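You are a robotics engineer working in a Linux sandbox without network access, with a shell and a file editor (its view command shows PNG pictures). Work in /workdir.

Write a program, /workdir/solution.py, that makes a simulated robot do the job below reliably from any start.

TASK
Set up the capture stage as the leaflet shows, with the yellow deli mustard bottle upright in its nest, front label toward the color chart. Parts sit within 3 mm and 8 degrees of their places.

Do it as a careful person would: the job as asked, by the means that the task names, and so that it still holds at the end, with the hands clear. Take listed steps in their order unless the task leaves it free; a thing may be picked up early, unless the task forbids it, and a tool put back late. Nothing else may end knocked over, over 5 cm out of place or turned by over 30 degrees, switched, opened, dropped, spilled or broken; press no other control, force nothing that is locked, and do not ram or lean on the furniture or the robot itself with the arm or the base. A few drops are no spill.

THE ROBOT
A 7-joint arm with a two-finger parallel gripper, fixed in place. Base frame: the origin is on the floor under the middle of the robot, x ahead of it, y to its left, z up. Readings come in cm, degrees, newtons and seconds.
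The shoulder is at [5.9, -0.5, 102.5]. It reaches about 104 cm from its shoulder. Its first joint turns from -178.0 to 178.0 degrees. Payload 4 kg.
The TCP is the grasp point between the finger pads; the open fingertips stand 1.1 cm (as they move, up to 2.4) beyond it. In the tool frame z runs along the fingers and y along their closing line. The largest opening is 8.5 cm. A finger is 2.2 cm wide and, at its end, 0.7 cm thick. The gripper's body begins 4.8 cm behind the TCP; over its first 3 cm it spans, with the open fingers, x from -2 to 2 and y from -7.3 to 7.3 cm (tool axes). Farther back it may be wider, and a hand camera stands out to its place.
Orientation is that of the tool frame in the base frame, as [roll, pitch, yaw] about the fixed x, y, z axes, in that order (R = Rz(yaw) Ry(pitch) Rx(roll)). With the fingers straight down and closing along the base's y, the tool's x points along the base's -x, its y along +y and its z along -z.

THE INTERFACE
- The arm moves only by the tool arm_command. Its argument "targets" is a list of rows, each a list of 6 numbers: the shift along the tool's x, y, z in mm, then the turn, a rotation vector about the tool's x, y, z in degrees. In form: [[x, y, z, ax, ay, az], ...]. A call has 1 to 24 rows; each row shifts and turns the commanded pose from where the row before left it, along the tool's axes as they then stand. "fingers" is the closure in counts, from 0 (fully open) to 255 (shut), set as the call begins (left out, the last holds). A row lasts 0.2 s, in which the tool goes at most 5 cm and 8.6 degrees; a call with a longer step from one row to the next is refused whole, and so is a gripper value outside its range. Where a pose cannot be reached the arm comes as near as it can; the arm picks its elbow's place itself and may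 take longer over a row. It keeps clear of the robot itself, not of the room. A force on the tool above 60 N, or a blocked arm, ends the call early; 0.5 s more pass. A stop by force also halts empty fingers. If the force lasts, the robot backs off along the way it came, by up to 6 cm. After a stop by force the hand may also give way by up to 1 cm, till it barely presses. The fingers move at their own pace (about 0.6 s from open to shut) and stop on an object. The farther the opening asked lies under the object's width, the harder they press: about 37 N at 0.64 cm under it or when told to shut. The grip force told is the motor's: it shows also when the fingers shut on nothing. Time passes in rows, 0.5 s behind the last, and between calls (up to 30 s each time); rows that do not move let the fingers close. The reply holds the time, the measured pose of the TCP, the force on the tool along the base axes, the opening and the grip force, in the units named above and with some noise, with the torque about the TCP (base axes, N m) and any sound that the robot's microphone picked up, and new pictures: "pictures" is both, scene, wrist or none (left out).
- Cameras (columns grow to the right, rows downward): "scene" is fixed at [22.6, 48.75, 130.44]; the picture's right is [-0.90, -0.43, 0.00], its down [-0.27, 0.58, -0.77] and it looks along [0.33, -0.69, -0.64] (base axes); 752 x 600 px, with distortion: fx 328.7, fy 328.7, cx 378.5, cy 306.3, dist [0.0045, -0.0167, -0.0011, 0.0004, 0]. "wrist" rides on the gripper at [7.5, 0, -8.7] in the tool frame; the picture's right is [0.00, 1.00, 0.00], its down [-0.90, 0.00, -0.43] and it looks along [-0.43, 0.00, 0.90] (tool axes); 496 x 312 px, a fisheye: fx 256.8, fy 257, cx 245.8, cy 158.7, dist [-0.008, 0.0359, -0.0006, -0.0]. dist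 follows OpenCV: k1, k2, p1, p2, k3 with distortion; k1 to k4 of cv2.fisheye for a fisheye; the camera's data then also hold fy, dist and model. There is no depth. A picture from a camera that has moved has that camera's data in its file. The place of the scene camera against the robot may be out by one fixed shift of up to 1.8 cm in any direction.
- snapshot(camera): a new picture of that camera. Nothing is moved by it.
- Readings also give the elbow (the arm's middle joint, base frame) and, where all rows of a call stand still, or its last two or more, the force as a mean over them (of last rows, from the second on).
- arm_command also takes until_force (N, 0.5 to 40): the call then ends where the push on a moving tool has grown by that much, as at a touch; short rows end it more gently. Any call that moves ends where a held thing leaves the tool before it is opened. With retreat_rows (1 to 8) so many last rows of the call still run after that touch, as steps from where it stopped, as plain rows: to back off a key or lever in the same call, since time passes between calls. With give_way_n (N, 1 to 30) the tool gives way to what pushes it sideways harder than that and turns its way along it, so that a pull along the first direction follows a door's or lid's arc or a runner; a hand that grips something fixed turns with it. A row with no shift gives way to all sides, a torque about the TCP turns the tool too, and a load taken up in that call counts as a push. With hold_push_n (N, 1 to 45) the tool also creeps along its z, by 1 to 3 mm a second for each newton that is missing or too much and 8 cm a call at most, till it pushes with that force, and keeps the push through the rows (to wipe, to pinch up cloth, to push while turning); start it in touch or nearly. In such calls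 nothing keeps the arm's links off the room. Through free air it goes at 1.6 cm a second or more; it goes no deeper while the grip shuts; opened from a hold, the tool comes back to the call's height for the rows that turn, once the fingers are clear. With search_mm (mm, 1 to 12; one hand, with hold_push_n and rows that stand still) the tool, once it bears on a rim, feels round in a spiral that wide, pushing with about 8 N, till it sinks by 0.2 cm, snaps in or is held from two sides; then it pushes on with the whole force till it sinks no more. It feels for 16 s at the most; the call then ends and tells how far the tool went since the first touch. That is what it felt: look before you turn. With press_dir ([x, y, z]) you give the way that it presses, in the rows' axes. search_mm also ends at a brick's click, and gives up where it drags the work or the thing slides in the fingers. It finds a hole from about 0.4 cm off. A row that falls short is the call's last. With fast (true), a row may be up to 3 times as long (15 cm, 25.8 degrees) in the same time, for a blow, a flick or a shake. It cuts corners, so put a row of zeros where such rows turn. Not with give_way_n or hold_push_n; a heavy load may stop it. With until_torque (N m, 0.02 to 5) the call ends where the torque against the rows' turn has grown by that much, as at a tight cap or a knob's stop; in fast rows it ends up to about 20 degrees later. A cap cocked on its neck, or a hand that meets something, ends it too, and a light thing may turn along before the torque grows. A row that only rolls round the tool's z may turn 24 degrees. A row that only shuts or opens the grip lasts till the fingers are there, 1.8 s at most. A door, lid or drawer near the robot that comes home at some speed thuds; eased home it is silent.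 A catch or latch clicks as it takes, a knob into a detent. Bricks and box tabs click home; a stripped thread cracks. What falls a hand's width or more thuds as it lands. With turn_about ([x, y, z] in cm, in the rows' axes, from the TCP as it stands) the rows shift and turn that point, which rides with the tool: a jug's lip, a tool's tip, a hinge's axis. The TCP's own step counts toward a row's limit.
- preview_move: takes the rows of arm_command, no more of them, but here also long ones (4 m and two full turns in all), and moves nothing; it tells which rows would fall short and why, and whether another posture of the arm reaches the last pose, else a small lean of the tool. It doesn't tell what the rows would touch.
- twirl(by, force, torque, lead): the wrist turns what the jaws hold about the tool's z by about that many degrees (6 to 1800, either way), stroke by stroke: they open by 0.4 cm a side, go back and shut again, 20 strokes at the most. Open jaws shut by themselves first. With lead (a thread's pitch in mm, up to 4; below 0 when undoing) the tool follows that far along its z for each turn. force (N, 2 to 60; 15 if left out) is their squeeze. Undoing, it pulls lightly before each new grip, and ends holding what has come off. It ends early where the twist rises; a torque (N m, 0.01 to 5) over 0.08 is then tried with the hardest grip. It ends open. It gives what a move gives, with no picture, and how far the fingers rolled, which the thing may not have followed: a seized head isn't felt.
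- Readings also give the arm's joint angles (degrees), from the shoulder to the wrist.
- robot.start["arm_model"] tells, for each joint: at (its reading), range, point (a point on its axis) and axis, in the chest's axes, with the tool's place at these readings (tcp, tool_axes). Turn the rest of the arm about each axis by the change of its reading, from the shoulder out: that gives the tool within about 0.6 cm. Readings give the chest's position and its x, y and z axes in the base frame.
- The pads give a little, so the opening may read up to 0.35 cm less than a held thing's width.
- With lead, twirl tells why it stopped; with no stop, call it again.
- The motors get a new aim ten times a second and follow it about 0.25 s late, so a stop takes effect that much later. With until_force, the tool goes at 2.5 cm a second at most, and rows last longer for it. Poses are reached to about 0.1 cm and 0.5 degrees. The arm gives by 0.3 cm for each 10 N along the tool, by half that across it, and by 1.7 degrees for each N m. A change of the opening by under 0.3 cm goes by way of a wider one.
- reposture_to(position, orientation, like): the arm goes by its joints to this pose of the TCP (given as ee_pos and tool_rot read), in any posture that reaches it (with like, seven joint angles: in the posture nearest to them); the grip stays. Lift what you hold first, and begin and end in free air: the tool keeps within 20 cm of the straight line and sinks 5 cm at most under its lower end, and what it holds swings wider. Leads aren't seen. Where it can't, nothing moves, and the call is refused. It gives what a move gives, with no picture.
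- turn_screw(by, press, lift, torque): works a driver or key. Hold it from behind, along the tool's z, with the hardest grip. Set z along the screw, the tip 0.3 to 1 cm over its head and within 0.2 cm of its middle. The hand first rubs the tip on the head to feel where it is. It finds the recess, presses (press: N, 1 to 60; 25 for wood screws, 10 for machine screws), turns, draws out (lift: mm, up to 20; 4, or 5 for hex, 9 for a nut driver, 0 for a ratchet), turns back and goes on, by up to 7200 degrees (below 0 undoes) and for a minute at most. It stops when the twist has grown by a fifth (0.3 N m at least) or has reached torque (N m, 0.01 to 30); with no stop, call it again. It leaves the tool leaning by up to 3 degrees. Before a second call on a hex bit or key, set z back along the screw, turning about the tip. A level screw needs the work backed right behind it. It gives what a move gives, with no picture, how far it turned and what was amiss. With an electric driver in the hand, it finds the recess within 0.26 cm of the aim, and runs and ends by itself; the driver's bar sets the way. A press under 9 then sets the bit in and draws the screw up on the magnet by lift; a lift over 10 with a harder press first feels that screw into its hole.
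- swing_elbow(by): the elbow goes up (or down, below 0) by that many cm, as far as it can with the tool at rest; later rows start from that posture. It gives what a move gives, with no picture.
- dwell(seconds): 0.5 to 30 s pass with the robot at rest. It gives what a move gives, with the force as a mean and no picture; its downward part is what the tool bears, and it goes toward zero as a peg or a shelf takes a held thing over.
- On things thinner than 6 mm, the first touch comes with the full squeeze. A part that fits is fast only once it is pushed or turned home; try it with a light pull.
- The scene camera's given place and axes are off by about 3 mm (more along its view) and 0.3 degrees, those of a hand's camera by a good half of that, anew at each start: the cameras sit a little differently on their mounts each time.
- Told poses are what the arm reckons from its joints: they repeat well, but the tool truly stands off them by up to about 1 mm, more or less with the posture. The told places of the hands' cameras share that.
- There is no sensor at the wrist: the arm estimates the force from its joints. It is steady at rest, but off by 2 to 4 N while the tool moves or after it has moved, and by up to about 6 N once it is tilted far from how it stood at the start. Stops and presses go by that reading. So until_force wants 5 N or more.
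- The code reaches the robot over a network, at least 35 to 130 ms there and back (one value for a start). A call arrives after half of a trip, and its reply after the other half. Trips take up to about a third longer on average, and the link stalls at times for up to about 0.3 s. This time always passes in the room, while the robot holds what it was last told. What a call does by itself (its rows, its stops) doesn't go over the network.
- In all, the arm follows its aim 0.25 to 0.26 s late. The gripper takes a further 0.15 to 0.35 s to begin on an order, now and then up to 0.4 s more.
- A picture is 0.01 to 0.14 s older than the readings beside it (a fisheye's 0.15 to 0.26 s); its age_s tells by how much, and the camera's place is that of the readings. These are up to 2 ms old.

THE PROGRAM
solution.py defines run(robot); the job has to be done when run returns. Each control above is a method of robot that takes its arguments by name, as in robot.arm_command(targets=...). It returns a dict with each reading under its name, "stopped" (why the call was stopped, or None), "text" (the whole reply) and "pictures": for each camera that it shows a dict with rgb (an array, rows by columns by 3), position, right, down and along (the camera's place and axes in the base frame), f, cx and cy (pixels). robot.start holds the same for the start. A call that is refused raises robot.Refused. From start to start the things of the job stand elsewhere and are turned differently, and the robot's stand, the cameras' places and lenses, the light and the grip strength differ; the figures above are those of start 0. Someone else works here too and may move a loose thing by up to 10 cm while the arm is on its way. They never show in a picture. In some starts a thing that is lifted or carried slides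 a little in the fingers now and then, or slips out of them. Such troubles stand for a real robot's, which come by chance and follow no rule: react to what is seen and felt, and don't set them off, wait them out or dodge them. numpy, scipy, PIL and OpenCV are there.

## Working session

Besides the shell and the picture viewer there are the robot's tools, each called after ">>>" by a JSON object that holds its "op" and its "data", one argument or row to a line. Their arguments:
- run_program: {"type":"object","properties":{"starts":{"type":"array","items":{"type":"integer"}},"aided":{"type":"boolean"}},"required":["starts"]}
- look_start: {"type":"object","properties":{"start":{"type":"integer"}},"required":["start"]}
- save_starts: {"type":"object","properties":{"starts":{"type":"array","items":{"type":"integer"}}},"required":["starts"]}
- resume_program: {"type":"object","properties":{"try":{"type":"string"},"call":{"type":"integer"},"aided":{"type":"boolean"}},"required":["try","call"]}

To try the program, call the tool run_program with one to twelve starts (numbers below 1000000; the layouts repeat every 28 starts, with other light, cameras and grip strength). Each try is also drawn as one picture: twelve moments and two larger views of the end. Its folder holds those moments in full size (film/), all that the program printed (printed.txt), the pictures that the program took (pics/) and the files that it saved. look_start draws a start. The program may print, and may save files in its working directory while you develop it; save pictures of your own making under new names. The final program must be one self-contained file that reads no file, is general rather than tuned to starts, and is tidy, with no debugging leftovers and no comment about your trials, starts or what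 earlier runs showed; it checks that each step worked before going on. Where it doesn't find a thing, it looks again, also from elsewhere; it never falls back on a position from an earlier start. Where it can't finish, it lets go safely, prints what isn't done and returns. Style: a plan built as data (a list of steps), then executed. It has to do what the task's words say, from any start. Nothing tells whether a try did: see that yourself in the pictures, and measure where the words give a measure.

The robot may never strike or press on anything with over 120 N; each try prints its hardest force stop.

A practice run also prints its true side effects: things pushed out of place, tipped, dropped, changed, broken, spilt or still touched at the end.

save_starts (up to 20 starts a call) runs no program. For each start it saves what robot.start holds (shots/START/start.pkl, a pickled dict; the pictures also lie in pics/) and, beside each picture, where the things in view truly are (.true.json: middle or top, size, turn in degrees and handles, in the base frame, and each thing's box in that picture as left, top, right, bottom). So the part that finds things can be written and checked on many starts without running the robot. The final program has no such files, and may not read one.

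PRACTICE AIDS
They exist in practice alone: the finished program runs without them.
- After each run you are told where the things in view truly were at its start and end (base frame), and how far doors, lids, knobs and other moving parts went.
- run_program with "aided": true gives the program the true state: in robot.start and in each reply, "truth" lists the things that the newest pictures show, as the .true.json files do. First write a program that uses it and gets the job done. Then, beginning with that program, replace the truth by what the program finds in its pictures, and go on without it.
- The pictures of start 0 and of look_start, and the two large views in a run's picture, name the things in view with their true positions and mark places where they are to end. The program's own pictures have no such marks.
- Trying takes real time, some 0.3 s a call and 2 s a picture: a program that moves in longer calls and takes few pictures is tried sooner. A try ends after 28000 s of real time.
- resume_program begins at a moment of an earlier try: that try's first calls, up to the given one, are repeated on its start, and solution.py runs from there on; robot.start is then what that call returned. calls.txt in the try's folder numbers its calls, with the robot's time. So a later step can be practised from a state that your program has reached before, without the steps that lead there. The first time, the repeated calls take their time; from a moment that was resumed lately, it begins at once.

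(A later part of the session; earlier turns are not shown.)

```bash
cd /workdir && cat build.sh && wc -l src/*.py tmp/dev.py && cat src/a_geometry.py src/b_things.py
```

```text
#!/bin/bash
cd /workdir; cat src/*.py > solution.py; [ "$1" = dev ] && cat tmp/dev.py >> solution.py; python3 -m py_compile solution.py
  157 src/a_geometry.py
  193 src/b_things.py
  372 src/c_vision.py
  237 src/d_planning.py
   96 src/e_arm.py
  526 src/f_job.py
   60 tmp/dev.py
 1641 total
"""Sets up the capture stage as its leaflet shows. Lengths are in cm; a pose is a 4 x 4 matrix."""
import collections
import dataclasses
import functools
import itertools
from dataclasses import dataclass, field

import cv2
import numpy as np
from scipy import ndimage
from scipy.sparse import coo_matrix
from scipy.sparse.csgraph import dijkstra
from scipy.spatial import ConvexHull, KDTree
from scipy.spatial.transform import Rotation

UP = np.array([0.0, 0.0, 1.0])


# ---------------------------------------------------------------- geometry

def shift(x=0.0, y=0.0, z=0.0):
    pose = np.eye(4)
    pose[:3, 3] = x, y, z
    return pose


def turn(x=0.0, y=0.0, z=0.0):
    """The pose of a rotation vector in degrees."""
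    pose = np.eye(4)
    pose[:3, :3] = cv2.Rodrigues(np.radians([x, y, z], dtype=float))[0]
    return pose


def inverse(pose):
    back = np.eye(4)
    back[:3, :3] = pose[:3, :3].T
    back[:3, 3] = -pose[:3, 3] @ pose[:3, :3]
    return back


def place(pose, points):
    return np.asarray(points) @ pose[:3, :3].T + pose[:3, 3]


def unit(vectors):
    return vectors / (np.linalg.norm(vectors, axis=-1, keepdims=True) + 1e-12)


def turn_of(pose):
    """The rotation vector of a pose, in degrees."""
    return Rotation.from_matrix(pose[:3, :3]).as_rotvec(degrees=True)


def angle_between(a, b):
    return np.degrees(np.arccos(np.clip(unit(a) @ unit(b), -1, 1)))


def swing_to(a, b):
    """The least turn that brings the direction a to b."""
    return turn(*unit(np.cross(a, b)) * angle_between(a, b))


def about(point, rotation):
    """The rotation, made about this point."""
    return shift(*point) @ rotation @ shift(*-np.asarray(point))


def heading(vector):
    return np.degrees(np.arctan2(vector[1], vector[0]))


def is_tipped(pose):
    return bool(pose[2, 2] < 0.94)


def wrap(degrees):
    return (degrees + 180) % 360 - 180


class Solid:
    """A convex piece of a thing. Of a smooth piece only the thing's outline shows in a picture."""

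    def __init__(self, points, colour=None, smooth=False):
        hull = ConvexHull(points)
        self.colour, self.smooth = colour, smooth
        self.corners = hull.points[hull.vertices]
        self.triangles, self.normals = hull.points[hull.simplices], hull.equations[:, :3]
        _, first, face = np.unique(hull.equations.round(5) + 0.0, axis=0, return_index=True, return_inverse=True)
        self.planes, face = hull.equations[first], face.ravel()
        edges = [(np.delete(hull.simplices[i], k), (face[i], face[j]))
                 for i, beside in enumerate(hull.neighbors) for k, j in enumerate(beside) if face[i] < face[j]]
        self.edge_ends = hull.points[np.array([ends for ends, _ in edges])]
        self.edge_faces = np.array([faces for _, faces in edges])
        self.creased = np.prod(self.planes[self.edge_faces, :3], axis=1).sum(axis=1) < 0.75
        self.middle = (self.corners.min(axis=0) + self.corners.max(axis=0)) / 2
        self.radius = np.linalg.norm(self.corners - self.middle, axis=1).max()

    def distance(self, points):
        """No more than the true distance of each point; below zero inside."""
        return (points @ self.planes[:, :3].T + self.planes[:, 3]).max(axis=-1)

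    def blocks(self, eye, points, reach=1.0, grown=0.0):
        """Which of the rays from the eye meet the piece within `reach` times the way to their point."""
        rays = points - eye
        hit = np.linalg.norm(np.cross(unit(rays), self.middle - eye), axis=1) < self.radius + 2 * grown
        if hit.any():
            slope = rays[hit] @ self.planes[:, :3].T
            slope[abs(slope) < 1e-9] = 1e-9
            when = (grown - self.planes[:, 3] - self.planes[:, :3] @ eye) / slope
            enters = np.where(slope < 0, when, 0).max(axis=1)
            hit[hit] = enters < np.minimum(np.where(slope > 0, when, np.inf).min(axis=1), reach)
        return hit

    def edges(self, eye, spacing):
        """Points on the edges that face the eye, with their directions and whether they bound the piece."""
        facing = (self.planes[:, :3] @ eye + self.planes[:, 3] > 0)[self.edge_faces]
        bounding = facing[:, 0] != facing[:, 1]
        shown = bounding if self.smooth else bounding | (facing[:, 0] & self.creased)
        start, end = self.edge_ends[shown].transpose(1, 0, 2)
        length = np.linalg.norm(end - start, axis=1)
        ends_at = np.cumsum(length)
        along = np.arange(spacing / 2, ends_at[-1] if len(length) else 0, spacing)
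        edge = np.searchsorted(ends_at, along)
        direction = unit(end - start)[edge]
        return end[edge] - direction * (ends_at[edge] - along)[:, None], direction, bounding[shown][edge]

    def surface(self, spacing):
        """Points spread over the faces, with their normals."""
        a, b, c = self.triangles.transpose(1, 0, 2)
        area = np.cumsum(np.linalg.norm(np.cross(b - a, c - a), axis=1) / 2)
        count = max(4, int(area[-1] / spacing ** 2))
        k = np.arange(count) + 0.5
        face = np.searchsorted(area, k * area[-1] / count)
        u, v = (k * 0.7548777 % 1)[:, None], (k * 0.5698403 % 1)[:, None]
        u, v = np.where(u + v > 1, 1 - u, u), np.where(u + v > 1, 1 - v, v)
        return a[face] + u * (b - a)[face] + v * (c - a)[face], self.normals[face]


def box(xs, ys, zs, **look):
    return Solid(list(itertools.product(xs, ys, zs)), **look)


def ring(a, b, z, power=2.0, sides=24):
    """A level superellipse with the half axes a and b."""
    angle = (np.arange(sides) + 0.5) * 2 * np.pi / sides
    c, s = np.cos(angle), np.sin(angle)
    scale = (abs(c) ** power + abs(s) ** power) ** (-1 / power)
    return np.c_[a * scale * c, b * scale * s, np.full(sides, z)]


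def lathe(profile, at=(0, 0), **look):
    return Solid(np.vstack([ring(r, r, z) for r, z in profile]) + [*at, 0], **look)


def ball(radius, height, **look):
    angles = np.radians(np.arange(7.5, 180, 15))
    return lathe(zip(radius * np.sin(angles), height + radius * np.cos(angles)), smooth=True, **look)


# ---------------------------------------------------------------- the things, each with its origin under its middle

TABLE = 74.0
PLATE = 1.4
CUBE_COLOURS = "red", "green", "blue", "orange"
QUARTERS = 0, 90, 180, 270
ANY_WAY = tuple(range(0, 360, 15))
OTHER_FACES = (90, 0, 0), (-90, 0, 0), (0, 90, 0), (0, -90, 0), (0, 180, 0)


@dataclass
class Hold:
    """A way to grip a part: the point of the pads that lies `bite` behind their tips meets its axis at `height`."""
    width: float
    height: float
    bite: float
    floor: float                                   # the pads stay above this height on the upright part
    headings: tuple                                # of the hand's x about the part's axis
    sides: tuple = (0,)                            # shifts of the pads along the part
    cost: float = 0.0


@dataclass(eq=False)
class Thing:
    """A thing's shape and look, and its pose once it is found."""
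    name: str
    solids: list
    symmetry: int = 1                              # equal turns about its axis; 0 when it is round
    prints: list = field(default_factory=list)     # (colour, points, normal): what tells its sides apart
    lines: tuple = None                            # points and directions of fine bright lines on it
    holds: list = field(default_factory=list)
    flips: tuple = ()                              # turns about its middle that only its prints tell apart
    tips: tuple = ()                               # turns from upright to the other ways in which it can lie
    deck: float = 0.0                              # the height of its top, if other things may stand on it
    pose: np.ndarray = None
    lead: float = 0.0                              # how surely its prints have told which way it faces

    def __post_init__(self):
        self.corners = np.vstack([solid.corners for solid in self.solids])
        self.middle = (self.corners.min(axis=0) + self.corners.max(axis=0)) / 2
        self.radius = np.linalg.norm(self.corners - self.middle, axis=1).max()
        centred = (turn(*tip) @ shift(*-self.middle) for tip in self.tips)
        self.lies = [shift(z=-place(pose, self.corners)[:, 2].min()) @ pose for pose in centred]

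    def blocks(self, pose, eye, points, reach=1.0, grown=0.0):
        back = inverse(pose)
        eye, points = place(back, eye), place(back, points)
        hit = np.linalg.norm(np.cross(unit(points - eye), self.middle - eye), axis=1) < self.radius + 2 * grown
        if hit.any():
            hit[hit] = np.any([solid.blocks(eye, points[hit], reach, grown) for solid in self.solids], axis=0)
        return hit

    def distance(self, pose, points):
        points = place(inverse(pose), points)
        return np.min([solid.distance(points) for solid in self.solids], axis=0)


def twins(part, pose):
    """The poses in which the part looks the same."""
    return [pose @ turn(z=angle) for angle in (range(0, 360, 360 // part.symmetry) if part.symmetry else ANY_WAY)]


def patch(xs, ys, zs, count=5):
    """A grid of points within a flat rectangle."""
    return np.array(list(itertools.product(*(np.unique(np.linspace(*span, count)) for span in (xs, ys, zs)))))


def square(half, zs, at=(0, 0), **look):
    return box((at[0] - half, at[0] + half), (at[1] - half, at[1] + half), zs, **look)


def make_stage():
    solids = [square(10, (0, PLATE), colour="black"), square(0.9, (PLATE, PLATE + 1.2), (0, -0.5))]
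    prints = [("light", patch((-0.3, 0.3), (-9.1, -8.7), (PLATE, PLATE), 2), UP),
              ("light", patch((-2.2, 2.2), (-8.25, -8.25), (PLATE + 1, PLATE + 1)), UP),
              ("light", patch((-2.2, 2.2), (-7.35, -7.35), (PLATE + 1, PLATE + 1)), UP)]
    for side in (-1, 1):
        solids += [square(0.5, (PLATE, PLATE + 1.1), (7.8 * side, y)) for y in (2.0, -7.8)]
        solids += [lathe([(0.4, PLATE), (0.4, PLATE + 1.7)], (7.8 * side, 8.0), smooth=True),
                   box((-2.6, 2.6), (-7.8 + 0.26 * side, -7.8 + 0.66 * side), (PLATE, PLATE + 1)),
                   box((3.28 * side, 3.67 * side), (-8.45, -7.15), (PLATE, PLATE + 1))]
        prints.append(("light", patch((7.6 * side, 8 * side), (1.8, 2.2), (PLATE + 1.1, PLATE + 1.1), 2), UP))
    across, along = np.meshgrid(2.45 * np.arange(-3, 4), 2.45 * (np.arange(-3, 3)[:, None] + [0.25, 0.5, 0.75]))
    points = np.c_[across.ravel(), along.ravel(), np.full(across.size, PLATE)]
    lines = np.vstack([points, points[:, [1, 0, 2]]]), np.repeat([[0.0, 1, 0], [1, 0, 0]], len(points), axis=0)
    return Thing("stage", solids, prints=prints, lines=lines, flips=((0, 0, 90), (0, 0, 180), (0, 0, -90)), deck=PLATE)


def make_riser():
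    def block(*levels):
        return Solid(np.vstack([patch((-half, half), (-half, half), (z, z), 2) for half, z in levels]), colour="metal")
    solids = [block((2.28, 0.05), (2.28, 2.9), (2.18, 3)), block((0.9, 3), (0.9, 3.98), (0.73, 4.15))]
    return Thing("riser", solids, 4, holds=[Hold(4.6, 1.6, 1.0, 0.4, QUARTERS)], tips=OTHER_FACES)


def make_nest():
    solids = [box((-5.25, 5.25), (-2.58, 2.58), (0, 1.6), colour="white")]
    rim = np.array([(3.45, 2.79), (4.45, 2.08), (5.08, 0.9), (5.08, -0.9), (4.45, -2.08), (3.45, -2.79)])
    for end, k in itertools.product((-1, 1), range(len(rim) - 1)):
        outer = rim[k:k + 2] * end
        levels = (outer, 1.6), (outer, 3.1), (outer * [0.924, 0.9], 1.6), (outer * [0.924, 0.9], 2.4)
        solids.append(Solid([(*point, z) for points, z in levels for point in points], colour="white", smooth=True))
    return Thing("nest", solids, 2, holds=[Hold(5.2, 0.9, 0.7, 0.2, (0, 180))], tips=OTHER_FACES)


def make_ball(name, colour):
    solids = [ball(1.9, 7.95, colour=colour), lathe([(0.97, 0), (0.97, 2.9)], colour="black", smooth=True),
              lathe([(0.37, 2.9), (0.37, 6.1)], smooth=True)]
    return Thing(name, solids, 0, holds=[Hold(3.8, 7.95, 1.5, 0, ANY_WAY)], tips=((0, 83.3, 0),))


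def make_cube(colour):
    holds = [Hold(3.0, 1.6, 1.0, 0.35, QUARTERS, (0, -0.6, 0.6, -1.2, 1.2)),
             Hold(3.0, 2.2, 0.6, 1.2, QUARTERS, (0, -0.6, 0.6, -1.2, 1.2), cost=1.5),
             Hold(4.2, 1.7, 1.0, 0.5, (45, 135, 225, 315), (0, -0.3, 0.3), cost=2)]
    socket = ring(0.55, 0.55, 0, 8, 12)
    prints = [(f"smooth {colour}", socket + 3 * UP, UP), (f"patterned {colour}", socket, -UP)]
    for side in map(lambda angle: turn(z=angle), QUARTERS):
        prints.append((f"not {colour}", place(side, patch((1.5, 1.5), (-0.5, 0.5), (1.1, 2.1), 3)), side[:3, 0]))
    return Thing(f"{colour} cube", [square(1.475, (0.025, 2.975), colour=colour)], 4, prints, holds=holds,
                 flips=OTHER_FACES, tips=OTHER_FACES)


def make_bottle():
    def body(*levels):
        return Solid(np.vstack([ring(a, b, z, 2.6, 32) for a, b, z in levels]), colour="yellow", smooth=True)
    waist = 4.15, 2.52, 6.2
    solids = [body((4.04, 2.3, 0), (4.53, 2.75, 0.5), (4.61, 2.8, 1.8), (4.47, 2.72, 3.5), waist),
              body(waist, (4.57, 2.75, 10.3), (4.41, 2.64, 12), (3.96, 2.4, 13.2), (2.95, 1.92, 14.3), (1.9, 1.62, 14.9)),
              lathe([(1.85, 15.1), (1.9, 16.2)], colour="yellow", smooth=True),
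              lathe([(1.22, 16.2), (1.24, 16.7), (0.45, 18.6)], colour="yellow", smooth=True)]
    prints = [("light", patch((-2.2, 2.2), (-2.55, -2.55), (3.5, 10.5)), np.array([0, -1.0, 0])),
              ("yellow", patch((-2.2, 2.2), (2.55, 2.55), (3.5, 10.5)), np.array([0, 1.0, 0]))]
    return Thing("bottle", solids, prints=prints, holds=[Hold(3.66, 15.65, 0.7, 14.85, ANY_WAY)],
                 flips=((0, 0, 180),), tips=OTHER_FACES[:2])


def make_chart():
    prints = [("colourful", patch((-2.3, 2.3), (-0.2, -0.2), (2.9, 4.3), 4), np.array([0, -1.0, 0])),
              ("black", patch((-2.3, 2.3), (-0.2, -0.2), (0.5, 0.5), 8), np.array([0, -1.0, 0])),
              ("black", patch((-2.3, 2.3), (0.2, 0.2), (1.4, 3.6), 4), np.array([0, 1.0, 0]))]
    return Thing("chart", [box((-3.2, 3.2), (-0.2, 0.2), (0, 5), colour="ink")], prints=prints,
                 holds=[Hold(6.4, 3.4, 1.3, 1.6, (90, 270), (0, -0.5, 0.5))],
                 flips=((0, 0, 180), (0, 180, 0), (180, 0, 0)), tips=OTHER_FACES)


def make_rest():
    return Thing("parts rest", [box((-11, 11), (-3.5, 3.5), (0, 0.9), colour="wood")], 2, deck=0.9)


def make_board():
    return Thing("marker board", [box((-11, 11), (-8, 8), (0, 0.4), colour="plain")], 2, deck=0.4)


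def make_leaflet():
    def prism(outline, **look):
        return Solid([(x, y, z) for x in (-21, 21) for y, z in outline], smooth=True, **look)
    return Thing("leaflet", [prism([(0, 0), (3.06, 6), (18, 6), (19.3, 0)], colour="plain"),
                             prism([(3.06, 6), (13.5, 26.5), (18, 6)])])


@functools.lru_cache
def make_hand(opening, with_camera=True):
    """The gripper and the wrist behind it, in the tool frame."""
    inward, drop = (8.5 - opening) / 2, finger_drop(opening)
    solids = [box((-3, 3), (-3.75, 3.75), (-10, -7.5)), box((-1.5, 1.5), (-2, 2), (-7.5, -4.9)),
              lathe([(3.8, -9.9), (4.6, -17), (4.6, -26)]), lathe([(4.6, -26), (7, -29), (7, -36)]),
              box((-5.4, -3.2), (-1.7, 1.7), (-12, -8.3)),
              box((3.5, 7.3), (-4.5, 4.5), (-16.5, -13.5))]
    if with_camera:
        solids.append(Solid([*place(LENS, patch((-1.4, 1.4), (-1.4, 1.4), (-2.6, 0.1), 2)), (3.7, 0, -12.5)]))
    for side in (-1, 1):
        def link(half, outline):
            return Solid([(x, side * y, z) for x in (-half, half) for y, z in outline])
        pad, joint = opening / 2, (6.82 - inward, drop - 4.0)
        solids += [link(1.1, [(pad, drop + 1.1), (pad + 0.75, drop + 1.1), (pad + 1.3, drop + 0.45),
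                              (pad + 1.3, drop - 2.64), (pad, drop - 2.64)]),
                   link(1.95, [(0.8, -7.4), (1.8, -8.2), (pad + 1.35, drop - 3.6), (pad + 1.2, drop - 2.8),
                               (pad + 0.3, drop - 2.8)]),
                   link(1.4, [(pad + 1.3, drop - 1.8), (joint[0] + 0.45, joint[1] + 0.5), (joint[0] + 0.65, joint[1] - 0.2),
                              (6.85 - 0.2 * inward, 0.5 * inward - 9), (3, -9), (pad + 0.8, drop - 3.3)])]
    return Thing("hand", solids)


def finger_drop(opening):
    """How far the fingers advance as they close."""
    return np.sqrt(5.75 ** 2 - (opening / 2 - 0.55) ** 2) - 4.4


DOWN = turn(x=180)
LENS = shift(7.53, 0, -8.65) @ turn(y=-25.5) @ turn(z=90)
```

```bash
cd /workdir && cat src/c_vision.py
```

```text
# ---------------------------------------------------------------- seeing

# log(red / green) and log(blue / green) against the table top, and how widely they scatter
TINTS = [("table", 0, 0, 0.04), ("plain", 0.11, -0.13, 0.04), ("wood", 0.31, -0.5, 0.06),
         ("yellow", 0.22, -0.9, 0.15), ("yellow", 0.3, -1.45, 0.2), ("orange", 0.55, -0.55, 0.11), ("orange", 0.7, -1.1, 0.18),
         ("red", 0.85, -0.16, 0.17), ("red", 1.4, -0.2, 0.25), ("green", -0.42, -0.48, 0.14), ("green", -0.9, -0.8, 0.25),
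         ("blue", -0.22, 0.32, 0.1), ("blue", -0.6, 0.55, 0.2)]
WORK_AREA = (28, 104), (-52, 82)
CELL = 0.5
FREE = np.array([1.5, 1.5, 1.5, 20, 20, 20])       # the play of a pose that nothing is known of, in cm and degrees


def cells_of(area):
    return np.stack(np.meshgrid(*(np.arange(*span, CELL) for span in area), [0], indexing="ij"), -1)[:, :, 0]


CELLS = cells_of(WORK_AREA)


def sample(image, pixels):
    pixels = np.asarray(pixels, np.float32)
    flat = pixels.reshape(-1, 2)
    rows = np.pad(flat, ((0, 1024 - len(flat) % 1024), (0, 0))).reshape(-1, 1024, 2)
    values = cv2.remap(image, rows, None, cv2.INTER_LINEAR, borderMode=cv2.BORDER_REPLICATE)
    return values.reshape(-1, *image.shape[2:])[:len(flat)].reshape(*pixels.shape[:-1], *image.shape[2:])


def ramp(values, start, end):
    return np.clip((values - start) / (end - start), 0, 1)


class View:
    """A picture of the wrist camera. `covers` are the (thing, pose) pairs that ride with the camera and hide the room."""

    def __init__(self, picture, mount, covers, table_colour=None):
        self.lens, self.covers = picture, covers
        u, _, v = np.linalg.svd(np.array([picture["right"], picture["down"], picture["along"]]).T)
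        self.told = shift(*picture["position"])
        self.told[:3, :3] = u @ v
        self.pose = self.told @ mount
        rgb = cv2.GaussianBlur(picture["rgb"].astype(np.float32), (0, 0), 0.6)
        logs = np.log(rgb + 8)
        self.table_colour = self.find_table_colour(logs) if table_colour is None else table_colour
        red, green, blue = rgb.transpose(2, 0, 1) / np.exp(self.table_colour.mean())
        self.shades = np.dstack([(red + green + blue) / 3, 1.5 * (red - green), 1.5 * blue - 0.75 * (red + green)])
        self.colours = self.sort_colours(logs - self.table_colour)

    @property
    def eye(self):
        return self.pose[:3, 3]

    def pixels(self, points):
        x, y, z = np.moveaxis((points - self.eye) @ self.pose[:3, :3], -1, 0)
        off_axis = np.hypot(x, y) + 1e-9
        angle = np.minimum(np.arctan2(off_axis, z), 1.5)
        scale = angle * np.polyval([*self.lens["dist"][3::-1], 1], angle ** 2) / off_axis
        return np.stack([self.lens["f"] * scale * x + self.lens["cx"], self.lens["fy"] * scale * y + self.lens["cy"]], -1)

    def frames(self, pixels):
        return np.all((pixels > 3) & (pixels < np.array(self.lens["rgb"].shape[1::-1]) - 4), axis=-1)

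    def sees(self, points, others=(), but=None):
        seen = self.frames(self.pixels(points))
        for thing, pose in [*self.covers, *((thing, thing.pose) for thing in others)]:
            if thing is not but and seen.any():
                grown = 0.15 if thing.name == "hand" else -0.03
                seen[seen] = ~thing.blocks(pose, self.eye, points[seen], 1.0, grown)
        return seen

    def find_table_colour(self, logs):
        """The table top is the bluest wide surface."""
        points = patch((40, 90), (-30, 60), (TABLE, TABLE), 60)
        colours = sample(logs, self.pixels(points[self.sees(points)]))
        colours = colours[colours[:, 1] > np.percentile(colours[:, 1], 80) - 0.7]
        blueness = colours[:, 2] - colours[:, 0]
        return np.median(colours[abs(blueness - np.percentile(blueness, 80)) < 0.05], axis=0)

    @staticmethod
    def sort_colours(logs):
        """For each colour, a picture of how much each pixel belongs to it."""
        light, redness, blueness = logs.mean(axis=2), logs[..., 0] - logs[..., 1], logs[..., 2] - logs[..., 1]
        odds = collections.defaultdict(float)
        for name, a, b, width in TINTS:
            odds[name] += np.exp(-np.hypot(redness - a, blueness - b) / width) / width ** 2
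        total = sum(odds.values())
        colours = {name: value / total for name, value in odds.items()}
        plain, table, lit = colours["plain"], colours["table"], ramp(light, -0.8, -0.5)
        busy = ramp(cv2.GaussianBlur(abs(light - cv2.GaussianBlur(light, (0, 0), 1.5)), (0, 0), 1.2), 0.02, 0.05)
        colours.update(black=(plain + table) * (1 - lit), metal=plain * ramp(light, -1.0, -0.6), shiny=busy,
                       matt=plain * ramp(light, -1.2, -0.7) * (1 - busy), white=plain * ramp(light, -0.7, -0.1),
                       colourful=1 - plain - table, ink=1 - table * lit - colours["wood"],
                       light=(1 - colours["yellow"]) * ramp(light, -0.9, -0.2))
        for name in CUBE_COLOURS:
            own = colours[name]
            colours.update({f"smooth {name}": own * (1 - busy), f"patterned {name}": own * busy, f"not {name}": 1 - own})
        return colours

    def marks(self, thing, pose, reach, others):
        """Seeks the thing's edges and lines within `reach` pixels.

        Gives their points, how many pixels each moves per cm, how far off it was found and how clearly."""
        eye = place(inverse(pose), self.eye)
        points, directions = outline(thing, eye, 3 * np.linalg.norm(eye - thing.middle) / self.lens["f"])
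        is_line = np.zeros(len(points), bool)
        if thing.lines:
            shown = ~thing.blocks(np.eye(4), eye, thing.lines[0] + 0.02 * UP)
            points, directions = np.vstack([points, thing.lines[0][shown]]), np.vstack([directions, thing.lines[1][shown]])
            is_line = np.r_[is_line, np.ones(shown.sum(), bool)]
        points, directions = place(pose, points), directions @ pose[:3, :3].T
        seen = self.sees(points, others, thing)
        points, directions, is_line = points[seen], directions[seen], is_line[seen]
        pixels = self.pixels(points)
        moves = np.stack([self.pixels(points + step) - pixels for step in 0.01 * np.eye(3)], axis=-1) / 0.01
        along = unit(np.einsum("nij,nj->ni", moves, directions))
        across = along[:, ::-1] * [1, -1]
        offsets = np.arange(-reach - 2.5, reach + 2.6, 0.5)
        cuts = pixels[:, None] + offsets[:, None] * across[:, None]
        profile = np.mean([sample(self.shades, cuts + side * along[:, None]) for side in (-1.2, 0, 1.2)], axis=0)
        ridge = profile[:, 4:-4, 0] - (profile[:, :-8, 0] + profile[:, 8:, 0]) / 2
        response = np.where(is_line[:, None], ridge, np.linalg.norm(profile[:, 5:-3] - profile[:, 3:-5], axis=2))
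        before, here, after, offsets = response[:, :-2], response[:, 1:-1], response[:, 2:], offsets[5:-5]
        clarity = np.where((here >= before) & (here >= after) & (here > 0.015), here / (abs(here) + 0.06), 0)
        best = np.arange(len(points)), (clarity * np.exp(-(offsets / reach) ** 2)).argmax(axis=1)
        found = offsets + 0.25 * np.clip((before - after) / np.minimum(before - 2 * here + after, -1e-9), -1, 1)
        return points, np.einsum("ni,nij->nj", across, moves), found[best], clarity[best] * np.where(is_line, 4, 1)

    def shows(self, thing, pose, colour, points, normals, others):
        """How much each of the thing's points that is in sight has this colour."""
        eye = place(inverse(pose), self.eye)
        faces_eye = (unit(eye - points) * normals).sum(axis=1) > 0.4
        points = (points + 0.03 * normals)[faces_eye & keeps_colour(colour, normals @ pose[2, :3])]
        points = place(pose, points[~thing.blocks(np.eye(4), eye, points, 0.98)])
        return sample(self.colours[colour], self.pixels(points[self.sees(points, others, thing)]))


def outline(thing, eye, spacing):
    """Points and directions of the thing's edges that show from the eye, in the thing's frame."""
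    found = []
    for solid in thing.solids:
        points, directions, _ = solid.edges(eye, spacing)
        outward = unit(np.cross(directions, points - eye))
        outward *= np.sign(((points - solid.middle) * outward).sum(axis=1, keepdims=True))
        shown = np.ones(len(points), bool)
        for other in thing.solids:
            if other is solid:
                continue
            if solid.smooth and other.smooth:
                shown &= ~other.blocks(eye, points + 0.02 * outward, np.inf)
            else:
                shown &= ~other.blocks(eye, points, 0.999, -0.005)
        found.append(np.hstack([points, directions])[shown])
    return np.hsplit(np.vstack(found), 2)


@functools.lru_cache
def skin(thing):
    """Points and normals on the thing's surface, by colour."""
    found = {}
    for solid in thing.solids:
        if solid.colour:
            found.setdefault(solid.colour, []).append(np.hstack(solid.surface(min(solid.radius / 4, thing.radius / 6))))
    return {colour: np.hsplit(np.vstack(parts), 2) for colour, parts in found.items()}


def keeps_colour(colour, rise):
    """Metal faces mirror the table unless their normals rise."""
    return (rise > 0.5) | (colour != "metal")


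def sensitivity(frame, points, gradients):
    """Pixels per cm and per degree as the points are moved along and turned about the frame's axes."""
    return np.hstack([gradients @ frame[:3, :3], np.radians(np.cross(points - frame[:3, 3], gradients) @ frame[:3, :3])])


def solve(rows, offsets, weights, spread, so_far, tolerance):
    """A least squares step that heeds outliers little and keeps the sum of the steps near its `spread`."""
    prior, step = 1 / np.maximum(spread, 1e-4) ** 2, np.zeros(len(spread))
    for _ in range(8):
        heed = weights / (1 + ((offsets - rows @ step) / tolerance) ** 2)
        step = np.linalg.solve(rows.T @ (rows * heed[:, None]) + np.diag(prior), rows.T @ (heed * offsets) - prior * so_far)
    return step


def fit(thing, pose, views, others, spread, frame=None, reaches=(6, 4, 2.5, 1.5)):
    """Moves the pose till the thing's edges lie on those in the pictures; `spread` is its play in the frame's axes."""
    frame = shift(*place(pose, thing.middle)) if frame is None else frame
    first, moved = pose, np.zeros(6)
    for reach in reaches:
        points, gradients, offsets, weights = map(np.concatenate, zip(*(view.marks(thing, pose, reach, others) for view in views)))
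        weights = weights * 30 * len(views) / (weights.sum() + 30 * len(views))    # neighbouring points err alike
        moved += solve(sensitivity(frame @ shift(*moved[:3]), points, gradients), offsets, weights, spread, moved, reach / 3)
        pose = frame @ shift(*moved[:3]) @ turn(*moved[3:]) @ inverse(frame) @ first
    return pose


def calibrate(stage, views, others):
    """Fits the stage's pose and the camera's seat on its mount together; gives that seat."""
    spread = np.array([2, 2, 0.01, 0, 0, 10, 0.2, 0.2, 0.2, 0.2, 0.2, 0.2])
    first, moved = stage.pose, np.zeros(12)
    for reach in (5, 4, 2.5, 1.5, 1.5):
        rows, offsets, weights = [], [], []
        for view in views:
            points, gradients, offset, weight = view.marks(stage, stage.pose, reach, others)
            rows.append(np.hstack([sensitivity(stage.pose, points, gradients), -sensitivity(view.pose, points, gradients)]))
            offsets.append(offset)
            weights.append(weight)
        moved += solve(np.vstack(rows), np.concatenate(offsets), np.concatenate(weights), spread, moved, reach / 4)
        stage.pose, mount = first @ shift(*moved[:3]) @ turn(*moved[3:6]), shift(*moved[6:9]) @ turn(*moved[9:])
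        for view in views:
            view.pose = view.told @ mount
    return mount


def edge_votes(thing, pose, views, others):
    """From 0 to 1, how well the pictures show each point of the thing's edges at this pose."""
    marks = [view.marks(thing, pose, 2.5, others) for view in views]
    return np.concatenate([np.minimum(2 * weights, 1) * ramp(abs(offsets), 2, 0.7) for _, _, offsets, weights in marks])


def likeness(thing, pose, views, others):
    """From 0 to 1, how well the pictures show the thing's edges and colours at this pose."""
    shown = [np.concatenate([view.shows(thing, pose, colour, *surface, others) for view in views])
             for colour, surface in skin(thing).items()]
    colours = [values.mean() for values in shown if len(values) > 3]
    votes = edge_votes(thing, pose, views, others)
    return votes.sum() / (len(votes) + 3) * np.sqrt(max(min(colours, default=0), 0))


def facing(thing, pose, views, others, head_start):
    """Of the turns that look alike in outline, the one that fits the thing's prints best, and its lead over the next."""
    def agreement(pose):
        shown = np.concatenate([view.shows(thing, pose, colour, points, normal, others)
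                                for view in views for colour, points, normal in thing.prints])
        return shown.sum() / (len(shown) + 5)
    poses = [pose, *(pose @ about(thing.middle, turn(*flip)) for flip in thing.flips)]
    scores = np.array([agreement(pose) for pose in poses])
    scores[0] += head_start
    best = (scores + 0.03 * np.array([pose[2, 2] for pose in poses])).argmax()      # in doubt, the more upright
    return poses[best], scores[best] - np.delete(scores, best).max()


def is_apart(thing, pose, others, overlap):
    """Whether the thing at this pose reaches into no other by more than the overlap."""
    points = place(pose, np.vstack([thing.middle, *(points for points, _ in skin(thing).values())]))
    return points[:, 2].min() > TABLE - overlap and all(other.distance(other.pose, points).min() > -overlap for other in others)


class Survey:
    """What some views show over a part of the table, as level layers of cells."""

    def __init__(self, views, area=WORK_AREA):
        self.views, self.layers = views, {}
        self.cells = cells_of(area)
        self.clear = [self.clear_pixels(view) for view in views]
        self.bare = self.layer("table", TABLE) > 0.6
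        self.table_top = np.ones(self.bare.shape, np.uint8)
        if area == WORK_AREA:
            wide = np.argwhere(ndimage.binary_opening(self.bare, np.ones((7, 7))))[:, ::-1].astype(np.int32)
            self.table_top = cv2.erode(cv2.fillConvexPoly(0 * self.table_top, cv2.convexHull(wide), 1), np.ones((7, 7)))

    @staticmethod
    def clear_pixels(view):
        """A mask of the pixels that the hand does not cover."""
        clear = np.pad(np.ones(np.array(view.shades.shape[:2]) - 2, np.uint8), 1)
        for thing, pose in view.covers:
            for solid in thing.solids:
                pixels = view.pixels(place(pose, solid.corners))
                if view.frames(pixels).any():
                    cv2.fillConvexPoly(clear, cv2.convexHull(pixels.round().astype(np.int32)), 0)
        return cv2.erode(clear, np.ones((7, 7))).astype(np.float32)

    def layer(self, colour, height):
        """How much of the colour the views show at each cell at this height."""
        if height not in self.layers:
            pixels = [view.pixels(self.cells + height * UP).astype(np.float32) for view in self.views]
            self.layers[height] = [(at, sample(clear, at)) for at, clear in zip(pixels, self.clear)]
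        if (colour, height) not in self.layers:
            shown = sum(sample(view.colours[colour], at) * clear for view, (at, clear) in zip(self.views, self.layers[height]))
            self.layers[colour, height] = shown / (sum(clear for _, clear in self.layers[height]) + 0.2)
        return self.layers[colour, height]

    def candidates(self, thing, lie, count, others, yaws=None):
        """The likeliest poses of the thing in this lie: its colours where it is, and not just beside it."""
        probes, colours = [], skin(thing)
        for colour, (points, normals) in colours.items():
            normals = normals @ lie[:3, :3].T
            inside = place(lie, points)[(normals[:, 2] > -0.3) & keeps_colour(colour, normals[:, 2])]
            beside = (place(lie, points) + min(0.7 * thing.radius, 1.3) * unit(normals * [1, 1, 0]))[abs(normals[:, 2]) < 0.6]
            beside = beside[thing.distance(lie, beside) > 0.6]
            for group, sign in ((inside, 1 / len(colours)), (beside, -0.8 / len(colours))):
                group = group[::len(group) // 50 + 1]
                probes += [(colour, point, sign / len(group)) for point in group]
        if yaws is None:
            upright = lie[2, 2] > 0.99
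            span = 360 if not upright else {0: 1, 1: 180}.get(thing.symmetry) or 360 / thing.symmetry
            yaws = np.arange(0, span, min(15, 70 / thing.radius))
        level = max(1, round(thing.radius / 6))
        margin = int(thing.radius / CELL * 2) + 6
        keys = [(colour, TABLE + level * round((point[2] - TABLE) / level)) for colour, point, _ in probes]
        padded = {key: np.pad(self.layer(*key), margin, mode="edge") for key in set(keys)}
        rows, columns = self.cells.shape[:2]
        scores = np.zeros((len(yaws), rows, columns), np.float32)
        for score, yaw in zip(scores, yaws):
            steps = (place(turn(z=yaw), [point for _, point, _ in probes])[:, :2] / CELL).round().astype(int) + margin
            for key, (i, j), (_, _, weight) in zip(keys, steps, probes):
                score += np.float32(weight) * padded[key][i:i + rows, j:j + columns]
        best = scores.max(axis=0)
        peaks = np.argwhere((best == ndimage.maximum_filter(best, 7)) & (self.table_top > 0) & (best > 0.05))
        peaks = sorted(map(tuple, peaks), key=lambda peak: -best[peak])
        finds = ((best[i, j], shift(*self.cells[i, j]) @ turn(z=yaws[scores[:, i, j].argmax()]) @ lie) for i, j in peaks)
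        taken = [other for other in others if not (other.deck and thing.holds)]
        free = (find for find in finds if all(other.distance(other.pose, place(find[1], thing.middle)) > 0.5 for other in taken))
        return list(itertools.islice(free, count))

    def best(self, thing, others, yaws=None):
        """The likeness and the pose of the best find of the thing: upright, else lying, else leaning on something."""
        finds = [(0.0, 0.0, None)]

        def note(score, pose):
            like = likeness(thing, pose, self.views, others)
            finds.append((like + score, like * (not thing.holds or is_apart(thing, pose, others, 0.45)), pose))
            return like

        def found():
            return max(finds, key=lambda find: find[1] and find[0])

        for lie in [np.eye(4), *thing.lies]:
            for score, rough in self.candidates(thing, shift(z=TABLE) @ lie, 6, others, yaws):
                if score + 0.85 < found()[0]:
                    break
                for twist in (0, -25, 25) if thing.radius < 11 and (thing.symmetry or lie[2, 2] < 0.9) else (0,):
                    pose = about(place(rough, thing.middle), turn(z=twist)) @ rough
                    if not 0.2 < note(score, settle(thing, pose, self.views, others)) < 0.75:
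                        break
            if found()[1] > 0.7:
                break
        if thing.holds and len(self.views) > 1 and found()[1] < 0.75:
            for total, like, rough in sorted(finds[1:], key=lambda find: -find[0])[:3]:
                for tilt in (0, 0), (20, 0), (-20, 0), (0, 20), (0, -20):
                    pose = shift(z=0.5) @ about(place(rough, thing.middle), turn(*tilt)) @ rough
                    note(total - like - 0.06, fit(thing, pose, self.views, others, FREE, reaches=(11, 8, 6, 4, 3, 2, 1.5)))
        return found()[1:]


def ground(point, things):
    """The height of what lies under the point."""
    decks = [thing.deck for thing in things
             if thing.deck and thing.solids[0].distance(place(inverse(thing.pose), point) * [1, 1, 0] + 0.1 * UP) < 0]
    return TABLE + max(decks, default=0)


def unrolled(thing, pose):
    """A round thing that is tipped is taken as rolled so that its y is level."""
    return pose @ turn(z=heading(-pose[2])) if not thing.symmetry and pose[2, 2] < 0.9999 else pose


def settle(thing, pose, views, others):
    """Fits the pose of a thing that rests on something: squarely, if it nearly does, or else as it is seen."""
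    pose = unrolled(thing, pose)
    lie = max([np.eye(4), *thing.lies], key=lambda lie: lie[2, :3] @ pose[2, :3])
    middle, height = place(pose, thing.middle), place(lie, thing.middle)[2]
    if angle_between(lie[2, :3], pose[2, :3]) > 3 or middle[2] - height > ground(middle, others) + 0.5:
        return unrolled(thing, fit(thing, pose, views, others, np.array([1, 1, 0.15, 3, 3, 10])))
    pose = about(middle, swing_to(pose[:3, :3] @ lie[2, :3], UP)) @ pose
    spread = np.array([1, 1, 0, 0, 0, 10 if thing.symmetry or lie[2, 2] < 0.9 else 0])
    for reaches in (16, 11, 8) if thing.radius > 20 else (7, 5), (5, 3, 2, 1.5):
        middle = place(pose, thing.middle)
        pose = shift(z=(TABLE if thing.radius > 11 else ground(middle, others)) + height - middle[2]) @ pose
        pose = fit(thing, pose, views, others, spread, reaches=reaches)
    return pose
```

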